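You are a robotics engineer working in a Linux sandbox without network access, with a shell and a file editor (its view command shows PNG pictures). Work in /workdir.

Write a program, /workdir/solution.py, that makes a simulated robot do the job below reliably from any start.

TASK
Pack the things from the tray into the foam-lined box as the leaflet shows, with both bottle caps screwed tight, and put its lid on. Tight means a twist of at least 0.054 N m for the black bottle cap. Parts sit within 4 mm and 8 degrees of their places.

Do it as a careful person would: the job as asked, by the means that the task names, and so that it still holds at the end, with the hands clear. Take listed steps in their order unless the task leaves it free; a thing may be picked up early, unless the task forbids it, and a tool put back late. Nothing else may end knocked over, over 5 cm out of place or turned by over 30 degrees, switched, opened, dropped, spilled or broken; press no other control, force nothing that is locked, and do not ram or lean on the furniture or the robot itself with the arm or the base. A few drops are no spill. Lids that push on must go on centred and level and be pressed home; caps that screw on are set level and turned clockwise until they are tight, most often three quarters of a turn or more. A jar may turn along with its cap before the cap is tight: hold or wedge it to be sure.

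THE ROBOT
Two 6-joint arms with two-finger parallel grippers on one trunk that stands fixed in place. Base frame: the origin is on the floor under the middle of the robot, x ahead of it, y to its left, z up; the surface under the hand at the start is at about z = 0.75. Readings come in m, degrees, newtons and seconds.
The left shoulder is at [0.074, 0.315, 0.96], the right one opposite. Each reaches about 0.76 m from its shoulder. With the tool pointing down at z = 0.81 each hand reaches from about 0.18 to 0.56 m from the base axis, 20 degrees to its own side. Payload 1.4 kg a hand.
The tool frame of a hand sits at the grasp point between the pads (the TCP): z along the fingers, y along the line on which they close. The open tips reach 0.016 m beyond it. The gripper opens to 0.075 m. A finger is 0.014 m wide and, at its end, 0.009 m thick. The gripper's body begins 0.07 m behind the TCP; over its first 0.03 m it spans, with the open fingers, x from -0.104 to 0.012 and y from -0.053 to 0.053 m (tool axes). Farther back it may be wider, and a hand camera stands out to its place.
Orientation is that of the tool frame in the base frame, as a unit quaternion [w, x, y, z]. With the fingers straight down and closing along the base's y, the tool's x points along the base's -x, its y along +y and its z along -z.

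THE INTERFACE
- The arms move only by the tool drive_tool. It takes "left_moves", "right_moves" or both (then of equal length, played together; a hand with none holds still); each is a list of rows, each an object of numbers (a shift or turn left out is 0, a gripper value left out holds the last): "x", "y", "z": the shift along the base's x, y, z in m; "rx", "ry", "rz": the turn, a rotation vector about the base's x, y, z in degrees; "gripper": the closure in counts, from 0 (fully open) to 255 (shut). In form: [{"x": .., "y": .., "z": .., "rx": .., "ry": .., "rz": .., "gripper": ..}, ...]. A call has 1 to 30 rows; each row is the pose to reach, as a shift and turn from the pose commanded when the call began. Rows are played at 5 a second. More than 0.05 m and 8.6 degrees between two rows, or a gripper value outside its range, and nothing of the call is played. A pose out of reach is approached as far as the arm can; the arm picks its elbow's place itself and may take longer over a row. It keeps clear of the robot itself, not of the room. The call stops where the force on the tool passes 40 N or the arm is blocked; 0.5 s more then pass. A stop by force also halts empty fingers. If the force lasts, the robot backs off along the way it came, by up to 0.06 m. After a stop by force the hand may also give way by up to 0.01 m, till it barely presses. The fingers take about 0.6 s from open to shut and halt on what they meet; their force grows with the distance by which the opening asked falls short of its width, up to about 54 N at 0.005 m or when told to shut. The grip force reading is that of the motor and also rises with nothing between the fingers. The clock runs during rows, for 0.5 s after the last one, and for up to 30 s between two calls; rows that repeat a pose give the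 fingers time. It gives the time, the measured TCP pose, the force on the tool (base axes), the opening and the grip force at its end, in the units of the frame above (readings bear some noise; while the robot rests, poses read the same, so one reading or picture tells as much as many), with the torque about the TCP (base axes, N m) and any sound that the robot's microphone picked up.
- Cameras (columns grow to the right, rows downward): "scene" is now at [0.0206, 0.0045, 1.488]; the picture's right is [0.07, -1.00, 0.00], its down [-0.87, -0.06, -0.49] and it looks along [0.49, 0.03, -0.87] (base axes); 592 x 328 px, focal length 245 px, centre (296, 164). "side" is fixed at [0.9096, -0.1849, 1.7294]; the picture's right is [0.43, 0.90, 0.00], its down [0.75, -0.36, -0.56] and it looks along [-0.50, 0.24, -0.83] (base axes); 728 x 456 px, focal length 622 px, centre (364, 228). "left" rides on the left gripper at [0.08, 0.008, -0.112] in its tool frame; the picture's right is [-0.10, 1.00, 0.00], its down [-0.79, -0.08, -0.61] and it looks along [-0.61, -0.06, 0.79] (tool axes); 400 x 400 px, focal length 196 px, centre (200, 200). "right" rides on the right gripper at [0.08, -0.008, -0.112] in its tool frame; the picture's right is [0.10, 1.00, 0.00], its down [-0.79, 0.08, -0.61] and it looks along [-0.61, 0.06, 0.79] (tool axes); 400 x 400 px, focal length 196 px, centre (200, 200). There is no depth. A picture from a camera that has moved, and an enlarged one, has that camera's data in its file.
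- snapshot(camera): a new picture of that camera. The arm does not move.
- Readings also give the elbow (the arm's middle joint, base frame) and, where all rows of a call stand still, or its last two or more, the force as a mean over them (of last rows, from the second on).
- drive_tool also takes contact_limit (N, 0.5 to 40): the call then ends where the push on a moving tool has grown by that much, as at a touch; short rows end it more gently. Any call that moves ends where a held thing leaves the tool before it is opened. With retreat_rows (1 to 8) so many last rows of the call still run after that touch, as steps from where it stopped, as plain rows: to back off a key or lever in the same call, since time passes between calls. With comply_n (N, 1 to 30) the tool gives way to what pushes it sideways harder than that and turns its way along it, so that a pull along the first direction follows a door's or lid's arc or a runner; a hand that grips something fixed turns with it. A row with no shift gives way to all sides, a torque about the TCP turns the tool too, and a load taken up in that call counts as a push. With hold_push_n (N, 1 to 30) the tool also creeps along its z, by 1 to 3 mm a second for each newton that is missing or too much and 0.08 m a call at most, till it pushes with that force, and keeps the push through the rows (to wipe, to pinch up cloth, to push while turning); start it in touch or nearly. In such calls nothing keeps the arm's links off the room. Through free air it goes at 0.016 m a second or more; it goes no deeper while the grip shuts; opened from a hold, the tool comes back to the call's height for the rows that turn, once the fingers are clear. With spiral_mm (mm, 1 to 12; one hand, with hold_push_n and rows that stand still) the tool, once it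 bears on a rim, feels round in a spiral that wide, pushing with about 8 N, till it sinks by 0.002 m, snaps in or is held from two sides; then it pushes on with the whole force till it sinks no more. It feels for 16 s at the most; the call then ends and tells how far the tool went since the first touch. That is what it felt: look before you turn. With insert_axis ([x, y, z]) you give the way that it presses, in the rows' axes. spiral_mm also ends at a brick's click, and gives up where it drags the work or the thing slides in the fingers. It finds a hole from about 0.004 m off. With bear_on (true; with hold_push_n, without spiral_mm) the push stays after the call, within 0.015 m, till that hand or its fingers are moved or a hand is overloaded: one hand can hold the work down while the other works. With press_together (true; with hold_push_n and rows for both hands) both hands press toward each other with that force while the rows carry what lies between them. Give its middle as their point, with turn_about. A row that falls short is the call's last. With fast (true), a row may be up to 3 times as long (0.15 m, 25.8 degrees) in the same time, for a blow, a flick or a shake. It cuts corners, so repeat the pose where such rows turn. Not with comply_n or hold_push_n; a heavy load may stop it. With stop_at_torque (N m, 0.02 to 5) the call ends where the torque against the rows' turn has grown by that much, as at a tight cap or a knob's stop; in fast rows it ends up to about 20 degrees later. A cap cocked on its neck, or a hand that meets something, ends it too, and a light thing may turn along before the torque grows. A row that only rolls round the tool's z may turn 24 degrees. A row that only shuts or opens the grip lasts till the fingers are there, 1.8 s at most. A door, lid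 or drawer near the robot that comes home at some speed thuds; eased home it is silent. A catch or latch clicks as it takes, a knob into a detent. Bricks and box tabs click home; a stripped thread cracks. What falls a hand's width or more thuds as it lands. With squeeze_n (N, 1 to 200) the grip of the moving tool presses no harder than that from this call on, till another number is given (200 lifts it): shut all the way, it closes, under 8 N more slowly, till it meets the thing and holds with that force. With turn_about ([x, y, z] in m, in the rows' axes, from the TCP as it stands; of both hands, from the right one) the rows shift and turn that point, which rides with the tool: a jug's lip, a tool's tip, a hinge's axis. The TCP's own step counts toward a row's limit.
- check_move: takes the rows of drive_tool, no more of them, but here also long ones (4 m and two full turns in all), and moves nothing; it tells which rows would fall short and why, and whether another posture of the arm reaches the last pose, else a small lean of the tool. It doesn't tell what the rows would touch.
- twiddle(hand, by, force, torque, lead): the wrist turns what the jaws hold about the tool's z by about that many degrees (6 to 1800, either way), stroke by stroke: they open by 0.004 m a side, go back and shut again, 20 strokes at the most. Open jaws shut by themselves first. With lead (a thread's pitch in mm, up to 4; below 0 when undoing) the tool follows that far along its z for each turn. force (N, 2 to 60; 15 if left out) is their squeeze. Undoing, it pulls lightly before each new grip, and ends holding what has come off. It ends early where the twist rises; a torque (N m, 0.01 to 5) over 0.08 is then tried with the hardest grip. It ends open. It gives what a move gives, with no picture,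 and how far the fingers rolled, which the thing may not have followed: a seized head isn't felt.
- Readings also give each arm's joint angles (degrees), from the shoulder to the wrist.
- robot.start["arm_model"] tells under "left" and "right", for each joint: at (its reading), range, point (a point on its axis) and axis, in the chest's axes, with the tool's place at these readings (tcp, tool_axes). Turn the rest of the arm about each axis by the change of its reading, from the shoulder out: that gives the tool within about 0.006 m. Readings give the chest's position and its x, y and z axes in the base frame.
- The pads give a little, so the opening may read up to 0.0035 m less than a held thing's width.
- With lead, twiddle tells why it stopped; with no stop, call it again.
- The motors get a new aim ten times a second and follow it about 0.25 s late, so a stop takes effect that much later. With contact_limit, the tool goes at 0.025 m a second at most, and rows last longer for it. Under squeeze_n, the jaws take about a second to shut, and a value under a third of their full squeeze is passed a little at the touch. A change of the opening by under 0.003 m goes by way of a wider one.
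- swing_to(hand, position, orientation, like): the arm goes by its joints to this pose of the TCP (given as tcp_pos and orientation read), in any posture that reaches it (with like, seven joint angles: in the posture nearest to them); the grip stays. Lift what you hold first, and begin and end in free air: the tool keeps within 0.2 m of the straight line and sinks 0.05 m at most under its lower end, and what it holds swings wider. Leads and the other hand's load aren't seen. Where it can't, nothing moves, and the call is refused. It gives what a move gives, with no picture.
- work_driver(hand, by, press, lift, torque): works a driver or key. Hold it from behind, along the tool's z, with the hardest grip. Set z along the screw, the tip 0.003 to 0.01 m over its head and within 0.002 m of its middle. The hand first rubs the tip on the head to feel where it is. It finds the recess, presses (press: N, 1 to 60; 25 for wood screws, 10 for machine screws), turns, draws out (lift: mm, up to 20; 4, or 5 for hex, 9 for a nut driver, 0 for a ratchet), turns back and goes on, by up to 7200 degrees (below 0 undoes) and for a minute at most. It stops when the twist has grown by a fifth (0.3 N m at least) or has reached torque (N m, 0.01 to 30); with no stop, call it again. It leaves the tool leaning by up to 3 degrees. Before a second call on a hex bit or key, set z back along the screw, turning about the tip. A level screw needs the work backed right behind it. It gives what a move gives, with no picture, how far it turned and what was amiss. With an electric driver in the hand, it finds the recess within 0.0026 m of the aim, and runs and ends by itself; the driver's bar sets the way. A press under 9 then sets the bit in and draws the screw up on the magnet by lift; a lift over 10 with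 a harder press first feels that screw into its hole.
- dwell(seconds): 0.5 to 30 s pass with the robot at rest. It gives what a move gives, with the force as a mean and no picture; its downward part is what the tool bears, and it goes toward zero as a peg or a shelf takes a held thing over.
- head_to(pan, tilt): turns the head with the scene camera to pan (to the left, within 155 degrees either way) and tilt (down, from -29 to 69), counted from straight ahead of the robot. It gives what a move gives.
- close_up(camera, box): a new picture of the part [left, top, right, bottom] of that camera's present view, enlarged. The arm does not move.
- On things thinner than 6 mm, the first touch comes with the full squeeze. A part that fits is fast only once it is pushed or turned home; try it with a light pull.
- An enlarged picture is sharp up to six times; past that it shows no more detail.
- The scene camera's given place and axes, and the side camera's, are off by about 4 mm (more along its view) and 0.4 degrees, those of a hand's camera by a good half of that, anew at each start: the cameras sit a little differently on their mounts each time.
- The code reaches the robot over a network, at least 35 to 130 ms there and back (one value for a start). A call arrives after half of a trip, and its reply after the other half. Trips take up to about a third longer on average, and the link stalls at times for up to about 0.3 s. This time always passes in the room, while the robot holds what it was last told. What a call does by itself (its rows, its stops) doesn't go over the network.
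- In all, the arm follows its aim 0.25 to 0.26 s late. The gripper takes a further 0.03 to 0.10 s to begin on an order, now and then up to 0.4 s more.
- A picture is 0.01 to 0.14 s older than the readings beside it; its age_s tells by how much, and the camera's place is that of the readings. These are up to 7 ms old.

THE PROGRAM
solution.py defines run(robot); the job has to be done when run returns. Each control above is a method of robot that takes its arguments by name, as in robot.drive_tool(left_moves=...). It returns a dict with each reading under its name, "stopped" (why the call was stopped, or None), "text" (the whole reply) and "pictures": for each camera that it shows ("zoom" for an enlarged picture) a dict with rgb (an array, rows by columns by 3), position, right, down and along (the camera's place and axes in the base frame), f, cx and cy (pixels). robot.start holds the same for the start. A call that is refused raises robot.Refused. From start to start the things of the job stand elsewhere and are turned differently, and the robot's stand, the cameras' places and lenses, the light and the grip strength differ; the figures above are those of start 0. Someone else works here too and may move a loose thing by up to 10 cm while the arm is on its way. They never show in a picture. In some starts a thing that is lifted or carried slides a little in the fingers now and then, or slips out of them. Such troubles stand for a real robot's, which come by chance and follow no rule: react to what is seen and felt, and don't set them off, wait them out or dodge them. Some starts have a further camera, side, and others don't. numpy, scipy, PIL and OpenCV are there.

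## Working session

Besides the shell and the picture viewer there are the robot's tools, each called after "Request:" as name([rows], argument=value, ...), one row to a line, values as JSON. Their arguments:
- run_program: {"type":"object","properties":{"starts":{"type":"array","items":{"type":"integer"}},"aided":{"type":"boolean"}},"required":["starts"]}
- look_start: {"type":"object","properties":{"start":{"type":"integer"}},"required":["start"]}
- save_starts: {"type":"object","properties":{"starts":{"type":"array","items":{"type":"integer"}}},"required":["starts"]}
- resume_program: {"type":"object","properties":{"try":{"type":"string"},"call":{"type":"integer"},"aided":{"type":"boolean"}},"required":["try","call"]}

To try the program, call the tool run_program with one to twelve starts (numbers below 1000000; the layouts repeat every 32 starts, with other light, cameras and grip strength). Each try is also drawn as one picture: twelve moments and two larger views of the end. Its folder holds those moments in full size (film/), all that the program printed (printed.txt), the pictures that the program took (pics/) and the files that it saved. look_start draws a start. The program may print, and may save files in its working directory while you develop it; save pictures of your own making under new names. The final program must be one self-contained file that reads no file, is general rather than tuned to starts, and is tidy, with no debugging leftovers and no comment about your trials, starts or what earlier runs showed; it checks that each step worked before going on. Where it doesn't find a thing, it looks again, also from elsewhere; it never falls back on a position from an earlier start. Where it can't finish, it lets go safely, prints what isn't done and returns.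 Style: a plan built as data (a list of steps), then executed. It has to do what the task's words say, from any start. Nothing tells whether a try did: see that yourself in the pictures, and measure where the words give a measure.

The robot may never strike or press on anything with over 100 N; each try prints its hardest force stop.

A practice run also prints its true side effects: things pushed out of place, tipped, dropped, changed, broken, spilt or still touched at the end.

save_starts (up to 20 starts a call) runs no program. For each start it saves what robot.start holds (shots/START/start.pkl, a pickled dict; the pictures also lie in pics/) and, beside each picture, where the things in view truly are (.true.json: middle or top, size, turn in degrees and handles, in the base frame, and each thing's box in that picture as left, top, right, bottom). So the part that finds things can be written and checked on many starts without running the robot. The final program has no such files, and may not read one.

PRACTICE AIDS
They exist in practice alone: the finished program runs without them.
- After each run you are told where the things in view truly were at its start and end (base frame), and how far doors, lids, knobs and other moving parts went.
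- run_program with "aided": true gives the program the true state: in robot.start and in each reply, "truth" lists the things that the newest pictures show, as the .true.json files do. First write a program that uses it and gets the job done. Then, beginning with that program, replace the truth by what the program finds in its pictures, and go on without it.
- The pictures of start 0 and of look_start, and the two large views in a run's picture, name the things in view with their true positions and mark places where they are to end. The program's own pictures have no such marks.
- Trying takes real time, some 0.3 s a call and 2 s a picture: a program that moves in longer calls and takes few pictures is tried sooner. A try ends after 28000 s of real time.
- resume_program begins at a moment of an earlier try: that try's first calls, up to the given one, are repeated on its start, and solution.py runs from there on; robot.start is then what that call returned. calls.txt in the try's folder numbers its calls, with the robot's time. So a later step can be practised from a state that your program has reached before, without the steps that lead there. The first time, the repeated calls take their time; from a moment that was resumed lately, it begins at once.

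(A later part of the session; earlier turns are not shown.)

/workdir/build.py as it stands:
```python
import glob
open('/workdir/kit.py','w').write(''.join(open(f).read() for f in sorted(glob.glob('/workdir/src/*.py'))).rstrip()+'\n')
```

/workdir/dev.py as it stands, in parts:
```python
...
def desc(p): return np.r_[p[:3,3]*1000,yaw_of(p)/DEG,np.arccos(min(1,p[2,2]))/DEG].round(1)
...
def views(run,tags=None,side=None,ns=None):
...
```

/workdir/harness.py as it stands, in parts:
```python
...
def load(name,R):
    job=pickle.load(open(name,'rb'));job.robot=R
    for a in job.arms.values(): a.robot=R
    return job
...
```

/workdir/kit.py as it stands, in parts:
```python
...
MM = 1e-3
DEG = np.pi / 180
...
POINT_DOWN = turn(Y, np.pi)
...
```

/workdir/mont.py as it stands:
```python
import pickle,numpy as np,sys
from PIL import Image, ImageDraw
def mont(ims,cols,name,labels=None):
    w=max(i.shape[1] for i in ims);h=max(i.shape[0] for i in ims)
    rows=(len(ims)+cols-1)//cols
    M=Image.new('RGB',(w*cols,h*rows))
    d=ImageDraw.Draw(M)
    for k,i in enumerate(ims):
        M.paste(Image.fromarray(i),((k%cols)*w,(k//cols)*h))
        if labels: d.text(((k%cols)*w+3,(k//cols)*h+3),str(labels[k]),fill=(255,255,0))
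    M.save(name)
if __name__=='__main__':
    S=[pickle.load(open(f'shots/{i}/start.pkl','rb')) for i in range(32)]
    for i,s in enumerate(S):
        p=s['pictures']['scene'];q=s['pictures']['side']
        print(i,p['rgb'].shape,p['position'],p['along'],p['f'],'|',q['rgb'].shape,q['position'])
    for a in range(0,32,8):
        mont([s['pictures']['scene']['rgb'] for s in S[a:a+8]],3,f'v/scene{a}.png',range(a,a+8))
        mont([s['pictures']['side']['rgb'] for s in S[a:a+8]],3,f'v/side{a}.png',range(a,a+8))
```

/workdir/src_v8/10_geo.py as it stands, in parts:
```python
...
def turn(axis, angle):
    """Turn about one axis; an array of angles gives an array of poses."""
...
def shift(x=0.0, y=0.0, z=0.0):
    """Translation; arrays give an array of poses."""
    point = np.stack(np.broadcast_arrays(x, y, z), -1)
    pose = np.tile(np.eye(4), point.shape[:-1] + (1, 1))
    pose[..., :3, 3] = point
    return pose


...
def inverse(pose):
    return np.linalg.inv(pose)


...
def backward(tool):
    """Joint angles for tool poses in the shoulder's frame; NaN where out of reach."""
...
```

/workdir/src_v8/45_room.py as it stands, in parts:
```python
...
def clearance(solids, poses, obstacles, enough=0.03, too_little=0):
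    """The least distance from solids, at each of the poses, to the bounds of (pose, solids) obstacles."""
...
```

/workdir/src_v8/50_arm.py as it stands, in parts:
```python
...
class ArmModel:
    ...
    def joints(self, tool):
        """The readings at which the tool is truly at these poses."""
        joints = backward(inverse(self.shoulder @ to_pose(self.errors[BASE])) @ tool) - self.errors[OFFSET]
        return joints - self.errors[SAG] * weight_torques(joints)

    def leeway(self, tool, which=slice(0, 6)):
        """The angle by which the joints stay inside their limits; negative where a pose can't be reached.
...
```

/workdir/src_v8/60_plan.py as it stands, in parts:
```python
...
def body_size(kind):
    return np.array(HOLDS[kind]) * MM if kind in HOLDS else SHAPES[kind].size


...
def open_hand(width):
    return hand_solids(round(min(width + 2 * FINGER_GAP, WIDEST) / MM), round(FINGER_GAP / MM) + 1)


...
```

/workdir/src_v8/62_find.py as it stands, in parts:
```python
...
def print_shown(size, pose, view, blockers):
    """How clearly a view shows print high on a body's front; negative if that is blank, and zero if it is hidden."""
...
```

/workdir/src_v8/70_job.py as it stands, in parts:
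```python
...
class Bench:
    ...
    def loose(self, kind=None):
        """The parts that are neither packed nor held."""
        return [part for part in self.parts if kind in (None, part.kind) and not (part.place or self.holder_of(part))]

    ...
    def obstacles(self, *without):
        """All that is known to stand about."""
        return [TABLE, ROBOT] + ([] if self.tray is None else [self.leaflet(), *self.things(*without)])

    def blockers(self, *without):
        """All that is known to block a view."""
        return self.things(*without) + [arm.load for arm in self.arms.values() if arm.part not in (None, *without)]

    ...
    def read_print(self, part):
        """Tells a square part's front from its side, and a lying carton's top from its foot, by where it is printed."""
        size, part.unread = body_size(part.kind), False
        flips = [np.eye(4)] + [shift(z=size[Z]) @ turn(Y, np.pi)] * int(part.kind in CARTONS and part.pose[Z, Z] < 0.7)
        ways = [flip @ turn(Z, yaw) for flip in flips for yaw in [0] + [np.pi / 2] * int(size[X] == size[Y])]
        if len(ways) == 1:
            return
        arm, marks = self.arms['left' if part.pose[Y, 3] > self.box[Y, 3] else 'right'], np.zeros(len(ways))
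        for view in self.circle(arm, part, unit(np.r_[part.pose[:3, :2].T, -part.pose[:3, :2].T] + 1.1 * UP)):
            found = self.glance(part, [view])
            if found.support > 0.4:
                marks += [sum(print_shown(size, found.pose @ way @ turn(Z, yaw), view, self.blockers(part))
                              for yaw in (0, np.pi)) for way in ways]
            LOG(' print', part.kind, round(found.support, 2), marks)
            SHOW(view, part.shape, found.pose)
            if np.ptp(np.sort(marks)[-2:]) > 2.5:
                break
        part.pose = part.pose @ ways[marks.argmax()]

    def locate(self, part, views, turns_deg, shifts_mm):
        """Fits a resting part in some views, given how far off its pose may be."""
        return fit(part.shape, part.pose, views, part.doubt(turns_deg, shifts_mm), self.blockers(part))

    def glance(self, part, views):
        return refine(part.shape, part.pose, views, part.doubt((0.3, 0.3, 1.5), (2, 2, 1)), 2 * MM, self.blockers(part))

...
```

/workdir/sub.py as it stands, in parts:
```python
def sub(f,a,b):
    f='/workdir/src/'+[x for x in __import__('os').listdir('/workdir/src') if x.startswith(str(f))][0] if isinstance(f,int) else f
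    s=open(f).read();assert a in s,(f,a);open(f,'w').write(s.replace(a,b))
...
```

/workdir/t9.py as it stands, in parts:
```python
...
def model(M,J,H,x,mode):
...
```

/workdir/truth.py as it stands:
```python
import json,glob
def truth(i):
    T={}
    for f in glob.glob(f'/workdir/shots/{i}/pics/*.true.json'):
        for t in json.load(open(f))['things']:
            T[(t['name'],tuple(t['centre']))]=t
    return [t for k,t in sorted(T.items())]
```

View /workdir/v/a.png

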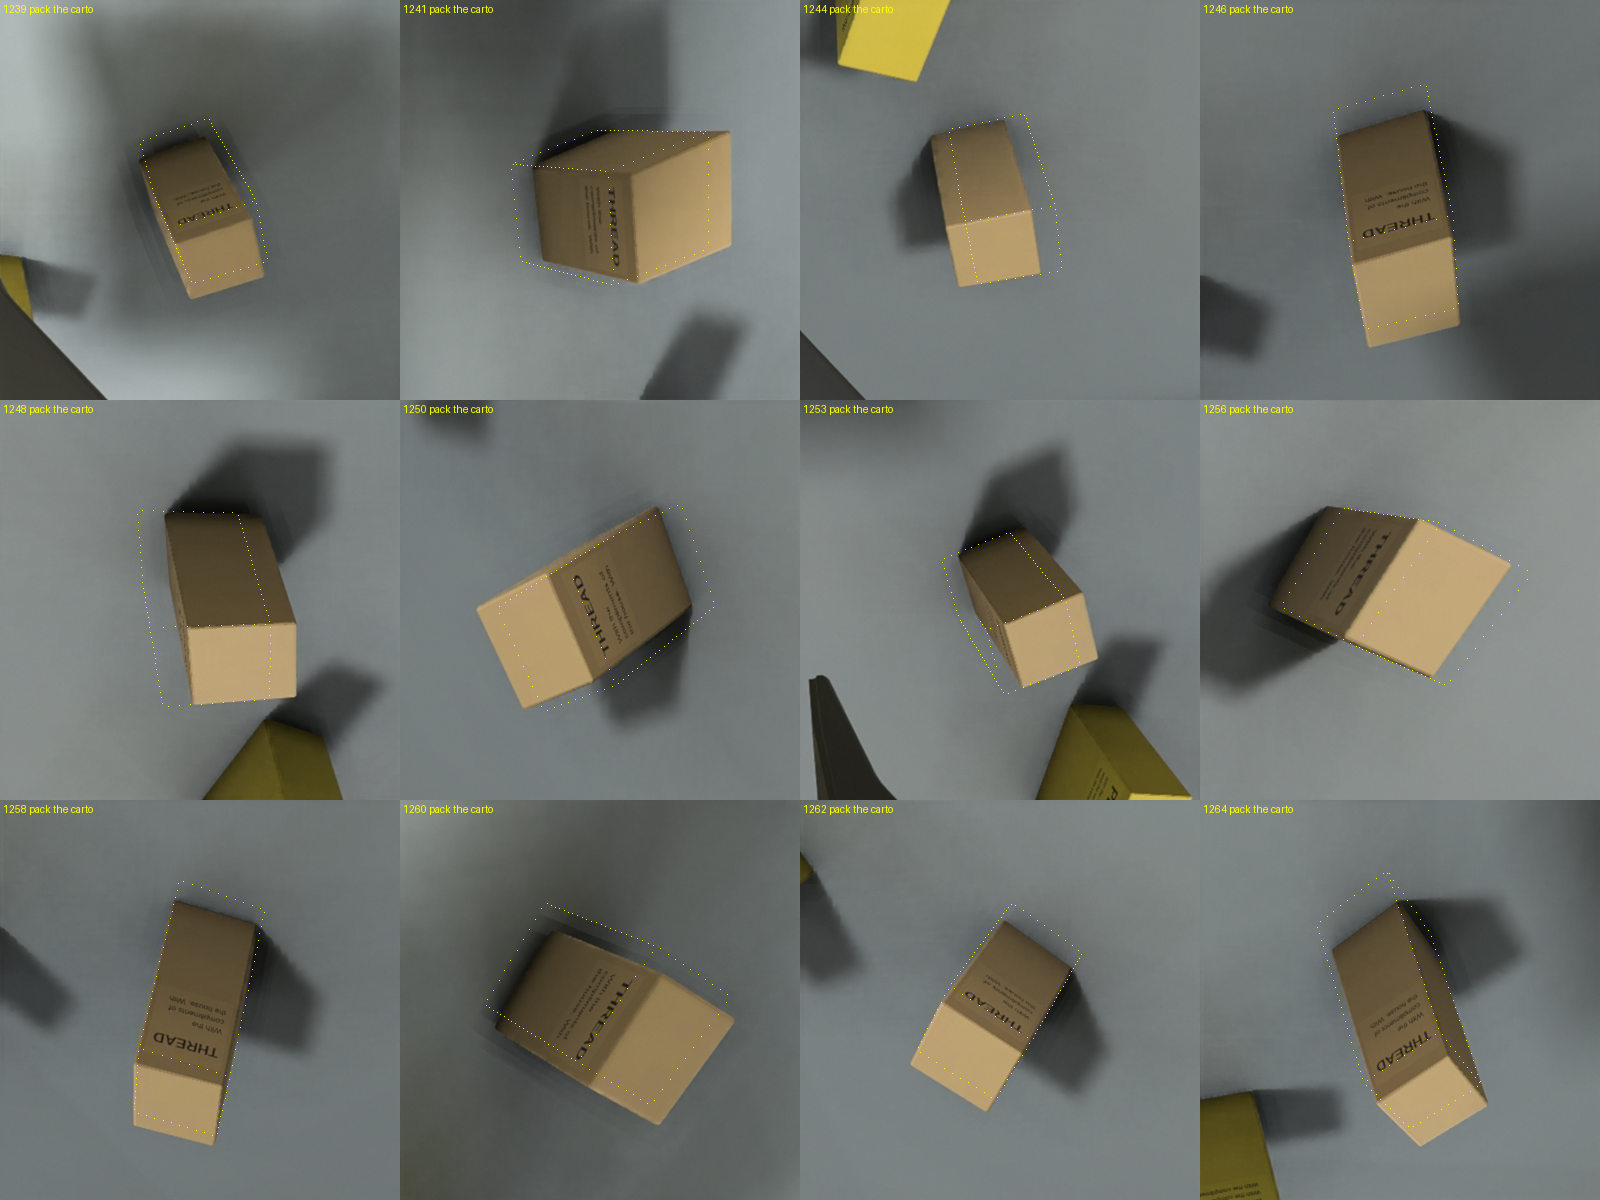

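```bash
cd /workdir; cat dev.py | head -60; cat src/40_see.py | sed -n 120,234p; cat t17.py; cat t13.py
```

```text
import os;os.environ["OPENBLAS_NUM_THREADS"]="1"
import sys,pickle,time,json
sys.path.insert(0,'/workdir')
from kit import *
from mont import mont
from truth import truth
np.set_printoptions(precision=3,suppress=True,linewidth=200)
def draw(view,things,scale=2,blockers=(),img=None,col=(255,255,0)):
    im=cv2.resize(view.rgb,None,fx=scale,fy=scale,interpolation=cv2.INTER_CUBIC) if img is None else img
    for sh,po in things:
        p,a,rim=visible_edges(sh,po,view,blockers)
        for u,r in zip(view.project(apply(po,p)) if len(p) else [],rim):
            x,y=(u+.5)*scale
            im[int(y),int(x)]=col if r>.5 else (255,0,255)
    return im
def desc(p): return np.r_[p[:3,3]*1000,yaw_of(p)/DEG,np.arccos(min(1,p[2,2]))/DEG].round(1)
def rectv(v,o,ex,ey,w,h,res,grid=None):
    i,j=np.meshgrid(np.arange(w)-w/2+.5,np.arange(h)-h/2+.5)
    P=np.array(o)+i[...,None]*res*np.array(ex)+j[...,None]*res*np.array(ey)
    uv=v.project(P).astype(np.float32);im=cv2.remap(v.rgb,uv[...,0],uv[...,1],cv2.INTER_CUBIC)
    if grid:
        g=grid/res
        for a in np.arange(-int(w/2/g),int(w/2/g)+1):
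            for b in np.arange(-int(h/2/g),int(h/2/g)+1):
                x,y=int(w/2+a*g),int(h/2+b*g)
                im[max(y-1,0):y+1,max(x-1,0):x+1]=(255,0,0) if a==0 or b==0 else (0,255,255)
    return im
def tri(obs):
    A=0;b=0;R=[]
    for v,u in obs:
        d=v.pose[:3,:3]@unit(np.r_[(np.array(u)-v.centre)/v.focal,1]);P=np.eye(3)-np.outer(d,d);A=A+P;b=b+P@v.pose[:3,3];R.append((P,v.pose[:3,3]))
    x=np.linalg.solve(A,b);return x,[round(np.linalg.norm(P@(x-c))*1e3,1) for P,c in R]
def shapefit(make,x0,views,sig,blockers=(),widths=(4,3,2,1.5,1,1,.7,.7),rimonly=False):
    x=np.array(x0,float);sig=np.array(sig,float)
    for w in widths:
        sh,po=make(x);per=[make(x+1e-3*e) for e in np.eye(len(x))];J=[];r=[];W=[]
        for v in views:
            eye=(inverse(po)@v.pose)[:3,3];P,idx,rim=sh.contour(eye);idx=idx[v.sees(apply(po,P[idx]),blockers)]
            if rimonly: idx=idx[rim[idx]]
            if len(idx): idx=idx[~hidden(P[idx],eye,sh.solids,-.3*MM)]
            if len(idx)<3: continue
            px,n,_=edge_geometry(P[idx],sh.along[idx],po,v)
            sc=v.focal/np.linalg.norm(eye)/1000;wp=max(.6,w*sc*.4)
            _,o,s=match_edges(P[idx],sh.along[idx],rim[idx],po,v,wp)[:3]
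            cols=[]
            for s2,p2 in per:
                Q=s2.contour((inverse(p2)@v.pose)[:3,3])[0]
                j=np.argmin(((P[idx][:,None]-Q[None])**2).sum(2)+1e-6*(1-abs(sh.along[idx]@s2.along.T)),1)
                cols.append(np.clip(((v.project(apply(p2,Q[j]))-px)*n).sum(1)/1e-3/wp,-200,200))
            J.append(np.array(cols).T);r.append(o);W.append(s)
        J,r,W=map(np.concatenate,(J,r,W));d=0*x
        for _ in range(3):
            ww=W/(1+(r-J@d)**2)**2;H=J.T*ww@J+np.diag(sig**-2);d=np.linalg.solve(H,J.T*ww@r-(x-x0)/sig**2)
        x=x+d
    return x,np.sqrt(np.diag(inverse(H))),ww.mean()
def loadall(f):
    out=[]
    with open(f,'rb') as h:
        while True:
            try: out.append(pickle.load(h))
        pose = pose @ to_pose(change)
    support = np.average(strengths * np.exp(-(offsets - slopes @ change) ** 2 / 8), weights=worth)
    return Fit(pose, support, len(worth), information)


def match_edges(points, along, worth, pose, view, width):
    """For each edge point the likeliest edge within about width pixels, in units of that width."""
    pixels, normals, slopes = edge_geometry(points, along, pose, view)
    offsets, strengths = view.edge_peaks(pixels, normals, int(2 * width + 1.5))
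    best = np.arange(len(pixels)), (strengths * np.exp(-offsets ** 2 / (2 * (width + 0.5) ** 2))).argmax(1)
    return slopes / width, offsets[best] / width, strengths[best], worth


def fit(shape, expected, views, sigma, blockers=(), grain=0.1 * MM, tries=3):
    """The pose that suits the views best, of those that lie within a few sigma of the expected one."""
    bins, rows = 49, []
    for view in views:
        points, along, worth = visible_edges(shape, expected, view, blockers)
        if len(points):
            pick = slice(None, None, 1 + len(points) * len(views) // 300)
            pixels, normals, slopes = edge_geometry(points[pick], along[pick], expected, view)
            reach = int(np.clip(3 * np.linalg.norm(slopes @ sigma, axis=1).max(), 6, 120))
            offsets, strengths = view.edge_peaks(pixels, normals, reach)
            cell, profiles = 2 * reach / (bins - 1), np.zeros((len(pixels), bins), np.float32)
            cells = np.rint(offsets.clip(-reach, reach) / cell).astype(int) + bins // 2
            np.maximum.at(profiles, (np.arange(len(pixels))[:, None], cells), strengths * worth[pick, None])
            rows.append((slopes @ sigma / cell, profiles))
    if not rows:
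        return Fit(expected, 0.0, 0, np.zeros((6, 6)))
    slopes, profiles = (np.concatenate(column) for column in zip(*rows))
    random = np.random.default_rng(0)
    steps = 1.2 * random.standard_normal((1500, 6))
    for blur, jitter in ((1.6, 0.3), (1.0, 0.15), (0.6, 0.0)):
        bumps = np.max([np.roll(profiles, k, 1) * np.exp(-k * k / (2 * blur ** 2)) for k in range(-3, 4)], 0)
        bumps = bumps - 0.5 * bumps.mean(1, keepdims=True)
        index = np.rint(steps @ slopes.T).astype(int).clip(-(bins // 2), bins // 2) + bins // 2
        score = bumps[np.arange(len(bumps)), index].mean(1) - 0.004 * (steps ** 2).sum(1)
        steps = steps[np.argsort(-score)[:100]]
        steps = np.repeat(steps, 10, 0) + jitter * random.standard_normal((1000, 6)) if jitter else steps
    found = []
    while len(steps) and len(found) < tries:
        slack = np.linalg.norm(np.r_[[np.linalg.norm(shape.size) / 2] * 3, 1, 1, 1] * sigma.T) / 8
        start = expected @ to_pose(sigma @ steps[0])
        found.append(refine(shape, start, views, sigma, slack, blockers, expected, grain))
        steps = steps[np.sqrt((((steps - steps[0]) @ slopes.T) ** 2).mean(1)) > 1.2]
    strains = [np.linalg.solve(sigma, to_step(inverse(expected) @ one.pose)) for one in found]
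    return found[np.argmax([one.support - 0.004 * strain @ strain for one, strain in zip(found, strains)])]


def edge_maps(image, blur):
    """How clearly each pixel lies on an edge, for eight directions of the edge's normal."""
    dx, dy = cv2.Sobel(image, -1, 1, 0) / 8, cv2.Sobel(image, -1, 0, 1) / 8
    xx, xy, yy = (cv2.transform(product, np.ones((1, 3))) for product in (dx * dx, dx * dy, dy * dy))
    angles = np.arange(8) * np.pi / 8
    slopes = [np.sqrt(abs(c * c * xx + 2 * c * s * xy + s * s * yy)) for c, s in zip(np.cos(angles), np.sin(angles))]
    clear = [np.maximum(slopes[k] - slopes[k - 4], 0) for k in range(8)]
    return np.array([cv2.GaussianBlur((edge / (edge + 0.4)).astype(np.float32), (0, 0), blur) for edge in clear])


def direction_bins(normals):
    return np.round(np.arctan2(normals[:, 1], normals[:, 0]) / np.pi * 8).astype(int) % 8


def correlate(maps, layers, cells, reach):
    """Mean of the maps under a pattern of cells, for each shift of the pattern within reach (in x and y)."""
    (nx, ny), total = reach, 0
    for layer, (x, y) in zip(layers, np.round(cells).astype(int)):
        total = total + maps[layer][y - ny:y + ny + 1, x - nx:x + nx + 1]
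    return total / len(layers)


def peaks(scores, count, apart):
    """Indices of the highest local maxima."""
    tops = np.argwhere(scores >= maximum_filter(scores, apart, mode='nearest'))
    return tops[np.argsort(-scores[tuple(tops.T)], kind='stable')[:count]]


def sweep(shape, view, middle, reach, yaws, cell, count):
    """The likeliest poses of an upright shape within reach of a point, judged by its upper edges."""
    upper = np.maximum(shape.first[:, 2], shape.second[:, 2]) > 0.99
    points, along = shape.points[upper], shape.along[upper]
    heights, layer = np.unique(points[:, 2].round(3), return_inverse=True)
    reach = (np.array(reach) / cell).astype(int)
    half = reach + int(np.linalg.norm(points[:, :2], axis=1).max() / cell) + 2
    xs, ys = np.meshgrid(*(middle[i] + np.arange(-half[i], half[i] + 1) * cell for i in (X, Y)))
    planes = [view.project(np.dstack([xs, ys, np.full_like(xs, middle[Z] + height)])) for height in heights]
    maps = np.concatenate([edge_maps(sample(view.contrast, plane), 1.0) for plane in planes])
    scores = []
    for yaw in yaws:
        normals = apply(turn(Z, yaw + np.pi / 2), along)
        cells = apply(turn(Z, yaw), points)[:, :2] / cell + half
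        scores.append(correlate(maps, layer * 8 + direction_bins(normals), cells, reach))
    return [standing(middle[X] + (i - reach[X]) * cell, middle[Y] + (j - reach[Y]) * cell, middle[Z], yaws[k])
            for k, j, i in peaks(np.array(scores), count, 5)]


def align(shape, pose, view, reach, blockers=()):
    """Fits a shape in a view whose camera may point well off: by reach pixels, and rolled."""
    maps = np.pad(edge_maps(view.contrast, 1.2), ((0, 0), (reach, reach), (reach, reach)))
    guesses = []
    for roll, closer in itertools.product((-7, -3.5, 0, 3.5, 7), (-10, 0, 10)):
        relative = shift(z=closer * MM) @ turn(Z, roll * DEG) @ inverse(view.pose) @ pose
        points, along, _ = visible_edges(shape, view.pose @ relative, view, blockers)
        if len(points) < 20:
            continue
        pixels, normals, _ = edge_geometry(points[::2], along[::2], view.pose @ relative, view)
        scores = correlate(maps, direction_bins(normals), pixels + reach, (reach, reach))
        moved = np.array(np.unravel_index(scores.argmax(), scores.shape))[::-1] - reach
        before, after = (unit(np.r_[(pixels.mean(0) + d - view.centre) / view.focal, 1]) for d in (0, moved))
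        guesses.append((scores.max(), view.pose @ to_pose(np.r_[np.cross(before, after), 0, 0, 0]) @ relative))
    guesses.sort(key=lambda guess: -guess[0])
    fits = [refine(shape, guess, [view], spread(10, 40), 5 * MM, blockers) for _, guess in guesses[:3]]
    return max(fits, key=lambda found: found.support, default=Fit(pose, 0.0, 0, np.zeros((6, 6))))


from dev import *
from harness import truthparts
def mkjob(i):
    s=pickle.load(open(f'shots/{i}/start.pkl','rb'));job=Job(Fake(s));job.park=lambda *a:None;T=truth(i);b=[t for t in T if 'box' in t['name']][0]
    f=f'shots/{i}/furn.pkl';job.box=standing(*b['centre'][:2],.75,b['yaw']*DEG)
    if not os.path.exists(f):
        V=[View(s['pictures'][c]) for c in ('scene','side')];best=lambda *a:on_table(max((job.spot(a[0],[v],*a[1:]) for v in V),key=lambda f:f.support*f.count/(f.count+50)).pose)
        pickle.dump((best(TRAY,job.box[:3,3]+[0.05,0.33,0],(0.15,0.13),np.arange(-15,16,1.5)*DEG),best(LID,job.box[:3,3]-[0,.33,0],(.08,.08),np.arange(-110,-70,2.5)*DEG)),open(f,'wb'))
    job.tray,lid=pickle.load(open(f,'rb'))
    job.lid=Part('lid',lid);job.lid_place=lid;job.leaflet_x=apply(job.box,BOX.corners)[:,X].max()
    job.parts=[job.lid]+truthparts(T);return job
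from t17 import *
ER=np.load('errs.npy')
for i in map(int,sys.argv[1:]):
    job=mkjob(i%32)
    if i>=32:
        for a,e in zip(job.arms.values(),ER[np.random.default_rng(i).integers(len(ER))]): a.model.errors=e
    t0=time.process_time();o=[];n=0
    if len(job.parts)!=16: o.append('only %d'%len(job.parts))
    for title,m,places in PLAN:
        if m is Job.close: places=('lid',)
        elif m is not Job.pack: continue
        txt=''
        for _ in range(12):
            w=[p for p in places if not job.packed(p) and job.loose(PLACES[p].kind)]
            if not w: break
            try: part,err,leg=job.choose(w[0])
            except Trouble as e:
                txt+=' !!'+str(w);
                for p in w:
                    q=job.loose(PLACES[p].kind)[0];q.place=p;q.pose=job.seats(p)[0][0]
                break
            t=part.pose@leg.grasp;n+=1
            txt+=' '+(part.kind[:2]+part.kind.split()[-1][:2] if ' ' in part.kind else part.kind[:4])+':'+leg.arm.side[0].upper()+'%d'%np.round(np.arccos(np.clip(-t[2,2],-1,1))/DEG)+('*' if err[0] is None else '')
            if leg.end is None:
                arm=leg.arm;arm.part=part;arm.held=squared(inverse(leg.grasp),part.kind,1);arm.opening=leg.width;job.source=(part.pose,t)
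                l2=job.plan(part,*err);txt+='~'
                if l2 is None: l2=job.way_back(arm);txt+='?'
                arm.part=None;leg=l2
            part.pose=leg.end
            if leg.final:
                part.place=err[0];txt+='.' if leg.end[2,2]>.9999 else '/'
                part.pose=job.box@standing(*(inverse(job.box)@leg.end)[:2,3],PLACES[err[0]].floor,yaw_of(inverse(job.box)@leg.end))
        o.append(txt)
    print(i,'%.0fs'%(time.process_time()-t0),n,''.join(o),set(job.awkward) or '',flush=True)
```

```bash
cd /workdir; sed -n 60,200p dev.py; cat sub.py; cat src/10_geo.py
```

```text
            try: out.append(pickle.load(h))
            except EOFError: return out
import glob
from PIL import Image
def views(run,tags=None,side=None,ns=None):
    want=ns
    rec=loadall(f'/workdir/runs/{run}/rec.pkl');files=sorted((f for f in glob.glob(f'/workdir/runs/{run}/pics/*.png') if '/000_' not in f),key=lambda f:int(os.path.basename(f).split('_')[0]))
    ns=[n for n,name,k,r in rec[1:] for c in (r.get('pictures') or {})];F=dict(zip(ns[::-1],files[::-1]));out=[]
    for d in loadall(f'/workdir/runs/{run}/views.pkl'):
        if (tags is None or d['tag'] in tags) and side in (None,d['side']) and (want is None or d['n'] in want):
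            v=View(dict(rgb=np.array(Image.open(F.get(d['n']) or F[d['n']-1]).convert('RGB')),f=d['f'],cx=d['c'][0]+.5,cy=d['c'][1]+.5),d['pose'],[(d['tool'],hand_solids(round(d['opening']/MM))[:10])])
            v.d=d;v.tag=d['tag'];v.n=d['n'];out.append(v)
    return out
KIND={'brown bath':'brown bottle','teal mouth':'teal bottle','blue trave':'battery','pink soap ':'soap','black trav':'adaptor','white mat ':'heater','orange cub':'charger','white cabl':'white reel','red cable ':'red reel','white show':'white tube','green hand':'green tube','yellow pla':'plasters','purple cot':'cotton buds','beige thre':'thread'}
def truthposes(T):
    out=[]
    for t in T:
        k=KIND.get(t['name'][:10])
        if k is None: continue
        if t['tilt']>45: out.append((k,standing(*t['centre'][:2],t['foot_top_z'][0],t['yaw']*DEG)@postures(SHAPES[k])[1]))
        else: out.append((k,standing(*t['centre'][:2],t['foot_top_z'][0],t['yaw']*DEG)))
    return out
class Fake:
    def __init__(s,start): s.start=start
    def snapshot(s,camera): return s.start
def sub(f,a,b):
    f='/workdir/src/'+[x for x in __import__('os').listdir('/workdir/src') if x.startswith(str(f))][0] if isinstance(f,int) else f
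    s=open(f).read();assert a in s,(f,a);open(f,'w').write(s.replace(a,b))
def between(f,a,b,new):
    f='/workdir/src/'+[x for x in __import__('os').listdir('/workdir/src') if x.startswith(str(f))][0] if isinstance(f,int) else f
    s=open(f).read();i=s.index(a);j=s.index(b,i) if b else len(s);open(f,'w').write(s[:i]+new+s[j:])
"""Packs the travel kit as its leaflet shows and closes the box.

The cameras find the box, the tray, the lid and every part by fitting shape models to
edges in the pictures. Each arm is first calibrated against the box. A planner picks
grasps, and resting places where a part has to change hands or be stood up.
Lengths are in metres and angles in radians, unless a name or a comment says otherwise.
"""
import itertools
from collections import Counter
from contextlib import contextmanager
from dataclasses import dataclass
from functools import cache, partial

import cv2
import numpy as np
from scipy.ndimage import maximum_filter
from scipy.spatial import ConvexHull
from scipy.spatial.transform import Rotation

MM = 1e-3
DEG = np.pi / 180
X, Y, Z = 0, 1, 2
UP = np.array([0, 0, 1])
TABLE_Z = 0.75


class Trouble(Exception):
    """A step did not work."""


class Lost(Trouble):
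    """Something is not where it was."""


# ---------------------------------------------------------------- poses (4 x 4 matrices)

def turn(axis, angle):
    """Turn about one axis; an array of angles gives an array of poses."""
    angle = np.asarray(angle, float)
    pose = np.zeros(angle.shape + (4, 4))
    i, j = (axis + 1) % 3, (axis + 2) % 3
    pose[..., axis, axis] = pose[..., 3, 3] = 1
    pose[..., i, i] = pose[..., j, j] = np.cos(angle)
    pose[..., j, i] = np.sin(angle)
    pose[..., i, j] = -np.sin(angle)
    return pose


def shift(x=0.0, y=0.0, z=0.0):
    """Translation; arrays give an array of poses."""
    point = np.stack(np.broadcast_arrays(x, y, z), -1)
    pose = np.tile(np.eye(4), point.shape[:-1] + (1, 1))
    pose[..., :3, 3] = point
    return pose


def to_pose(step):
    """Pose from a rotation vector and a translation."""
    pose = shift(*step[3:])
    pose[:3, :3] = Rotation.from_rotvec(step[:3]).as_matrix()
    return pose


def to_step(pose):
    """Rotation vector and translation of a pose."""
    return np.concatenate([Rotation.from_matrix(pose[..., :3, :3]).as_rotvec(), pose[..., :3, 3]], -1)


def inverse(pose):
    return np.linalg.inv(pose)


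def apply(pose, points):
    return np.atleast_2d(points) @ np.swapaxes(pose[..., :3, :3], -1, -2) + pose[..., None, :3, 3]


def standing(x, y, z, yaw):
    return shift(x, y, z) @ turn(Z, yaw)


def grid(frame, xs, ys, step):
    """Points that cover a rectangle in a frame's plane."""
    x, y = np.meshgrid(np.arange(*xs, step), np.arange(*ys, step))
    return apply(frame, np.dstack([x, y, 0 * x]))


def yaw_of(pose):
    return np.arctan2(pose[..., 1, 0], pose[..., 0, 0])


def gap(a, b):
    """Distance and angle between two poses."""
    step = to_step(inverse(a) @ b)
    return np.linalg.norm(step[3:]), np.linalg.norm(step[:3])


def unit(vectors):
    vectors = np.asarray(vectors, float)
    return vectors / np.maximum(np.linalg.norm(vectors, axis=-1, keepdims=True), 1e-12)


def spread(turns_deg, shifts_mm):
    """How unsure a pose is: a matrix whose columns are steps of one standard deviation, in its own axes."""
    return np.diag(np.r_[np.broadcast_to(turns_deg, 3) * DEG, np.broadcast_to(shifts_mm, 3) * MM] + 1e-7)


def lever(pose):
    """Takes small steps from the axes of a pose into the axes in which that pose is given."""
    axes = pose[:3, :3]
    return np.block([[axes, np.zeros((3, 3))], [np.cross(pose[:3, 3], axes.T).T, axes]])


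# ---------------------------------------------------------------- kinematics

SHOULDER = {'left': shift(0.06, 0.3, 0.96), 'right': shift(0.06, -0.3, 0.96)}
POINT_DOWN = turn(Y, np.pi)
JOINT_AXES = (Z, Y, Y, Y, X, Z)
LINKS = (shift(0.02), shift(z=0.264), shift(0.245, 0, 0.06), shift(z=-0.074), shift(),
         shift(-0.044, 0, -0.1663) @ POINT_DOWN)
JOINT_LOW = np.array([-148, -88, -88, -178, -88, -118]) * DEG
JOINT_HIGH = np.array([148, 118, 85, -2, 88, 118]) * DEG


def link_frames(joints):
    """The frame behind each joint and, last, the tool; all in the shoulder's frame."""
    frames, pose = [], np.eye(4)
    for i, (axis, link) in enumerate(zip(JOINT_AXES, LINKS)):
        frames.append(pose @ turn(axis, joints[..., i]))
        pose = frames[-1] @ link
    return frames + [pose]


def forward(joints):
    return link_frames(joints)[-1]


def backward(tool):
    """Joint angles for tool poses in the shoulder's frame; NaN where out of reach."""
    hand = tool @ inverse(LINKS[5])
    wrist = hand[..., :3, 3]
    swing = np.arctan2(wrist[..., 1], wrist[..., 0])
    m = turn(Z, -swing) @ hand
    pitch = np.arctan2(m[..., 0, 2], m[..., 2, 2])
    out = np.hypot(wrist[..., 0], wrist[..., 1]) - 0.02 + 0.074 * np.sin(pitch)
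    up = wrist[..., 2] + 0.074 * np.cos(pitch)
    upper, fore = 0.264, np.hypot(0.245, 0.06)
    cosine = (out ** 2 + up ** 2 - upper ** 2 - fore ** 2) / (2 * upper * fore)
    bend = np.where(abs(cosine) <= 1, np.arccos(np.clip(cosine, -1, 1)), np.nan)
    lift = np.arctan2(out, up) - np.arctan2(fore * np.sin(bend), upper + fore * np.cos(bend))
    elbow = bend - np.arctan2(0.245, 0.06)
    return np.stack([swing, lift, elbow, pitch - lift - elbow, -np.arcsin(np.clip(m[..., 1, 2], -1, 1)),
                     np.arctan2(m[..., 1, 0], m[..., 1, 1])], -1)


def weight_torques(joints):
    """Torque of the arm's own weight about each joint."""
    frames = link_frames(joints)
    at = [frame[..., :3, 3] for frame in frames]
    hand = (frames[6] @ [-0.04, 0, -0.09, 1])[..., :3]
    masses = [(1.3, (at[1] + at[2]) / 2), (1.0, (at[2] + at[3]) / 2), (0.4, (at[3] + at[4]) / 2), (0.35, at[4]),
              (0.6, hand)]
    torques = []
    for i, axis in enumerate(JOINT_AXES):
        lever = sum(mass * (place - at[i]) for mass, place in masses[max(i - 1, 0):])
        torques.append((np.cross(lever, [0, 0, -9.81]) * frames[i][..., :3, axis]).sum(-1))
    return np.stack(torques, -1)
```

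```bash
cd /workdir; cat > t104.py <<'E'
from dev import *
import harness
job=harness.load('runs/040_start226/job10.pkl',None)
part=job.loose('thread')[0];print(desc(part.pose))
size=body_size('thread');ways=[np.eye(4),turn(Z,np.pi/2)];marks=np.zeros(2)
for view in views('040_start226',ns=set(range(1239,1265))):
    found=job.locate(part,[view],(0.3,0.3,3),(4,4,1))
    if found.support>0.45:
        part.pose=found.pose
        marks+=[sum(print_shown(size,found.pose@way@turn(Z,yaw),view,job.blockers(part)) for yaw in (0,np.pi)) for way in ways]
    print(view.n,round(found.support,2),desc(found.pose),marks)
E
python t104.py; grep -h " print " runs/040_start*/log.txt | awk '{print $4,$5,$6,$7,$8,$9,$10,$11}' | head -120 | column -c 200
```

```text
[478.1 257.8 754.   88.5   0. ]
1239 0.87 [482.8 256.4 753.9  90.    0.1] [1.122 0.   ]
1241 0.62 [483.8 255.3 753.5  87.3   0.2] [2.771 0.   ]
1244 0.86 [482.7 256.6 753.1  89.9   0.2] [ 2.771 -1.209]
1246 0.8 [483.  256.1 753.6  89.8   0.1] [ 4.619 -1.209]
1248 0.89 [483.1 255.7 753.3  89.9   0.1] [ 4.619 -2.7  ]
1250 0.77 [484.  256.5 753.3  90.9   0.1] [ 6.416 -2.7  ]
1253 0.9 [483.7 254.7 753.   90.6   0.1] [ 6.416 -4.133]
1256 0.89 [482.3 257.3 753.   90.2   0.2] [ 7.774 -4.133]
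1258 0.82 [484.  256.3 753.6  88.5   0.2] [ 9.864 -4.133]
1260 0.85 [482.9 255.2 754.3  89.9   0.2] [11.236 -4.133]
1262 0.82 [482.9 256.6 754.1  87.8   0.2] [12.896 -4.133]
1264 0.67 [484.4 255.4 753.6  87.8   0.2] [14.87  -4.133]bash: column: command not found
```

```bash
cd /workdir; python - <<'E'
from sub import *
sub(70,"""            found = self.glance(part, [view])
            if found.support > 0.4:
                marks +=""","""            found = self.locate(part, [view], (0.3, 0.3, 3), (4, 4, 1))
            if found.support > 0.45:
                part.pose = found.pose
                marks +=""")
sub(70,"print_shown(size, found.pose @ way","print_shown(size, part.pose @ way")
E
python build.py; cat > t105.py <<'E'
from dev import *
import harness
for run,n,kind in (('040_start229',7,'heater'),):
    job=harness.load(f'runs/{run}/job{n}.pkl',None)
    print('tray',desc(job.tray),'box',desc(job.box))
    for p in job.loose(): print(p.kind,desc(p.pose))
    for a in job.arms.values(): print(a.side,a.model.errors[:6]/DEG,a.model.errors[6:9]/DEG,a.model.errors[9:12]/MM)
E
python t105.py; ls -d runs/*start165 runs/*start5 runs/*start37 runs/*start133 2>/dev/null; grep -n "heater" runs/*_start165/log.txt | head -20; python - <<'E'
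from truth import truth
for t in truth(5): print(t['name'][:25],t['centre'],t['yaw'],t.get('tilt'))
E
```

```text
tray [548.8 172.  750.   -1.1   0. ] box [ 498.  -143.5  749.6  -94.9    0.2]
lid [ 482.5 -466.6  750.   -91.     0. ]
red reel [503.7 291.4 754.1  57.6   0. ]
cotton buds [443.2 217.5 753.6  63.1   0. ]
charger [439.  173.8 754.1  87.5   0. ]
green tube [597.8  85.8 753.7   2.6   0. ]
plasters [414.8 128.  753.3 169.7   0. ]
thread [541.5  73.2 753.4 112.9   0. ]
adaptor [603.7 223.4 754.3 104.    0. ]
heater [793.5 109.2 750.4 161.1   0. ]
white reel [605.1  42.5 754.  161.3   0. ]
white tube [454.8 269.4 753.8  75.5   0. ]
left [-0.329  0.283  0.091 -1.855  0.653 -2.828] [ 0.173 -1.031 -0.106] [-1.135  5.61   3.699]
right [-0.337  0.132 -0.343  0.902  0.881 -3.09 ] [-0.016 -0.598 -0.11 ] [ 6.104  4.455 -0.623]
runs/015_start5
runs/035_start165
28:[83 188s 42c] seek heater True 1.04 [0.798 0.101 0.75 ] 1.0
368:[747 1306s 225c] awkward {'heater'}
369:[747 1306s 296c] TROUBLE pack the plugs Trouble('no way was found to pack the heater') choose:1752<choose:1755<pack:1780<attempt:2203
375:[790 1436s 358c] TROUBLE pack the plugs Trouble('no way was found to pack the heater') choose:1752<pack:1780<attempt:2203
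383:[833 1570s 430c] TROUBLE pack the plugs Trouble('no way was found to pack the heater') choose:1752<pack:1780<attempt:2203
391:[876 1706s 504c] TROUBLE pack the plugs Trouble('no way was found to pack the heater') choose:1752<pack:1780<attempt:2203
397:[918 1840s 587c] TROUBLE pack the plugs Trouble('no way was found to pack the heater') choose:1752<pack:1780<attempt:2203
403:[962 1978s 673c] TROUBLE pack the plugs Trouble('no way was found to pack the heater') choose:1752<pack:1780<attempt:2203
409:[1005 2115s 745c] TROUBLE pack the plugs Trouble('no way was found to pack the heater') choose:1752<pack:1780<attempt:2203
415:[1049 2252s 825c] TROUBLE pack the plugs Trouble('no way was found to pack the heater') choose:1752<pack:1780<attempt:2203
421:[1092 2388s 901c] TROUBLE pack the plugs Trouble('no way was found to pack the heater') choose:1752<pack:1780<attempt:2203
beige thread carton [0.537, 0.067, 0.777] -157.0 0
black travel adaptor [0.598, 0.217, 0.785] 102.0 0
blue travel battery [0.67, 0.093, 0.787] -91.0 0
blue travel battery [0.672, 0.233, 0.787] -91.0 0
brown bath oil bottle [0.479, 0.133, 0.785] -91.0 0
foam-lined travel box [0.493, -0.15, 0.795] -95.0 0
green hand cream tube [0.593, 0.08, 0.792] -177.0 0
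orange cube charger [0.434, 0.167, 0.782] 87.0 0
pink soap carton [0.601, 0.142, 0.782] -84.0 0
purple cotton bud carton [0.438, 0.211, 0.79] 63.0 0
red cable reel [0.498, 0.284, 0.784] -123.0 0
teal mouthwash bottle [0.549, 0.215, 0.785] -5.0 0
white cable reel [0.6, 0.037, 0.784] -19.0 0
white mat heater [0.787, 0.105, 0.786] 162.0 0
white shower gel tube [0.45, 0.263, 0.792] -104.0 0
yellow plaster carton [0.41, 0.121, 0.779] -11.0 0
```

```bash
cd /workdir; python - <<'E'
from truth import truth
import numpy as np
rows=[]
for i in range(32):
    for t in truth(i):
        c=t['centre'];d=np.hypot(c[0]-.06,c[1]-.3);dr=np.hypot(c[0]-.06,c[1]+.3)
        if 'box' in t['name'] or 'lid' in t['name']: continue
        rows.append((min(d,dr),i,t['name'][:22],np.round(c,3),round(t['yaw']),round(t.get('tilt',0))))
rows.sort(key=lambda r:-r[0])
for r in rows[:30]: print('%.3f'%r[0],*r[1:])
E
```

```text
0.753 5 white mat heater [0.787 0.105 0.786] 162 0
0.722 30 white cable reel [0.77  0.171 0.78 ] -1 0
0.718 2 white mat heater [0.766 0.169 0.786] -51 0
0.706 20 white mat heater [0.766 0.303 0.786] -64 0
0.704 20 white cable reel [0.753 0.175 0.78 ] -75 0
0.699 30 blue travel battery [0.759 0.284 0.783] 123 0
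0.690 16 white cable reel [0.75  0.284 0.78 ] 34 0
0.673 11 white mat heater [0.711 0.131 0.786] 94 0
0.659 28 white mat heater [0.719 0.292 0.786] 49 0
0.655 3 blue travel battery [0.695 0.138 0.783] -79 0
0.655 4 blue travel battery [0.704 0.18  0.783] -76 0
0.655 19 white cable reel [0.712 0.241 0.78 ] 106 0
0.650 7 white mat heater [0.71  0.29  0.786] -68 0
0.650 29 blue travel battery [0.692 0.148 0.783] 96 0
0.648 29 white cable reel [0.705 0.242 0.78 ] -112 0
0.647 24 blue travel battery [0.707 0.288 0.783] -97 0
0.644 5 blue travel battery [0.67  0.093 0.787] -91 0
0.640 6 white cable reel [0.698 0.255 0.78 ] -129 0
0.638 10 white cable reel [0.66  0.082 0.78 ] 30 0
0.637 3 green hand cream tube [0.638 0.032 0.792] 149 0
0.636 19 blue travel battery [0.695 0.329 0.783] -85 0
0.627 9 white mat heater [0.658 0.112 0.786] -163 0
0.624 2 blue travel battery [0.658 0.123 0.787] -108 0
0.620 13 blue travel battery [0.663 0.155 0.783] -88 0
0.619 20 blue travel battery [0.673 0.385 0.787] -90 0
0.619 28 black travel adaptor [0.615 0.573 0.781] 99 0
0.616 5 blue travel battery [0.672 0.233 0.787] -91 0
0.615 20 blue travel battery [0.673 0.245 0.787] -90 0
0.614 30 blue travel battery [0.673 0.335 0.787] -90 0
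0.613 8 white cable reel [0.669 0.226 0.78 ] -10 0
```

```bash
cd /workdir; tail -3 runs/035_start165/log.txt | cut -c1-200; grep -c . runs/015_start5/log.txt; grep -i heater runs/015_start5/log.txt | head; cat > t106.py <<'E'
from dev import *
import harness
job=harness.load('runs/040_start229/job7.pkl',None)
part=job.loose('heater')[0];arm=job.arms['left']
obs=job.obstacles(*job.loose())
R=[]
for sl in range(50,82,2):
  for z in (0.030,0.036,0.042,0.046,0.050,0.054):
    best=None
    for d in np.arange(0,0.03,0.001):
        # tip at d past the near face
        P=part.pose@turn(Z,np.pi)
        tool=P@shift(-0.025+d,0,z)@turn(Y,-sl*DEG)@POINT_DOWN@shift(z=-0.016)
        lw=arm.model.leeway(tool)/DEG
        c=clearance(open_hand(0.027),tool,obs,0.02,-0.005)[0]
        j=arm.model.joints(tool)/DEG
        rd=backward(inverse(arm.model.shoulder)@tool)/DEG
        if not np.isnan(j).any() and j[2]>-70: best=(sl,z,round(d,3),round(float(lw),1),round(c*1000,1),j.round(0),rd.round(0)[2])
        if lw>1.5: ok=round(d,3)
        elif d==0: ok=None
    if best and best[4]>-4: print(*best,'ok',ok)
E
python t106.py; python - <<'E'
import pickle
s=pickle.load(open('/workdir/shots/5/start.pkl','rb'))
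print(s['arm_model']['left'])
E
```

```text
[1092 2388s 901c] == let go 1
[1092 2388s 901c] == let go 1
[1092 2388s 901c] == let go 1
83
62 0.03 0.004 -4.1 -3.7 [-14.  89. -69. -81.  -5.   1.] -62.0 ok None
62 0.036 0.004 -3.7 2.3 [-14.  88. -68. -81.  -5.   1.] -62.0 ok None
62 0.042 0.004 -3.5 8.3 [-14.  87. -67. -80.  -5.   1.] -62.0 ok None
62 0.046 0.004 -3.4 12.3 [-14.  86. -67. -80.  -5.   1.] -61.0 ok None
62 0.05 0.004 -3.3 16.3 [-14.  86. -67. -80.  -5.   1.] -61.0 ok None
62 0.054 0.004 -3.3 20.0 [-14.  85. -67. -79.  -5.   1.] -61.0 ok None
64 0.036 0.009 -3.5 -3.1 [-14.  88. -68. -84.  -5.   1.] -61.0 ok 0.003
64 0.042 0.01 -4.7 2.9 [-14.  89. -70. -82.  -5.   1.] -63.0 ok 0.003
64 0.046 0.01 -4.4 6.9 [-14.  88. -69. -82.  -5.   1.] -63.0 ok 0.003
64 0.05 0.01 -4.3 10.9 [-14.  87. -69. -82.  -5.   1.] -63.0 ok 0.003
64 0.054 0.01 -4.1 14.9 [-14.  87. -69. -81.  -5.   1.] -62.0 ok 0.003
66 0.042 0.014 -3.4 -2.5 [-14.  88. -67. -86.  -5.   1.] -61.0 ok 0.008
66 0.046 0.015 -4.6 1.5 [-14.  89. -70. -84.  -5.   1.] -63.0 ok 0.008
66 0.05 0.015 -4.3 5.5 [-14.  88. -69. -84.  -5.   1.] -63.0 ok 0.008
66 0.054 0.015 -4.1 9.5 [-14.  88. -69. -84.  -5.   1.] -62.0 ok 0.008
68 0.046 0.019 -3.8 -3.9 [-14.  89. -68. -88.  -5.   1.] -62.0 ok 0.013
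68 0.05 0.019 -3.5 0.1 [-14.  88. -67. -88.  -5.   1.] -61.0 ok 0.013
68 0.054 0.02 -4.7 4.1 [-14.  89. -70. -86.  -5.   1.] -63.0 ok 0.013
70 0.054 0.024 -4.3 -1.2 [-14.  89. -69. -90.  -5.   2.] -62.0 ok 0.017
{'at': [-26.28, 5.66, 0.0, 90.43, 83.37, 90.67, -26.11], 'range': [[-148.0, 173.0], [-88.0, 118.0], [0.0, 0.0], [2.0, 175.0], [-88.0, 88.0], [2.0, 178.0], [-118.0, 118.0]], 'point': [[0.06, 0.3, -0.0409], [0.0779, 0.3088, 0.0], [0.0779, 0.3088, 0.0], [0.1013, 0.3204, 0.2627], [0.3254, 0.431, 0.2964], [0.3615, 0.4488, 0.2228], [0.3262, 0.4319, 0.1871]], 'axis': [[0.0, 0.0, -1.0], [-0.4427, 0.8967, 0.0], [0.0, 0.0, 0.0], [-0.4427, 0.8967, 0.0], [-0.4427, 0.8967, 0.0], [0.8966, 0.4427, 0.0095], [-0.0033, -0.0147, 0.9999]], 'slides': [False, False, False, False, False, False, False], 'tcp': [0.2826, 0.4337, 0.056], 'tool_axes': [[-1.0, -0.003, -0.0034], [-0.003, 0.9999, 0.0147], [0.0033, 0.0147, -0.9999]]}
```

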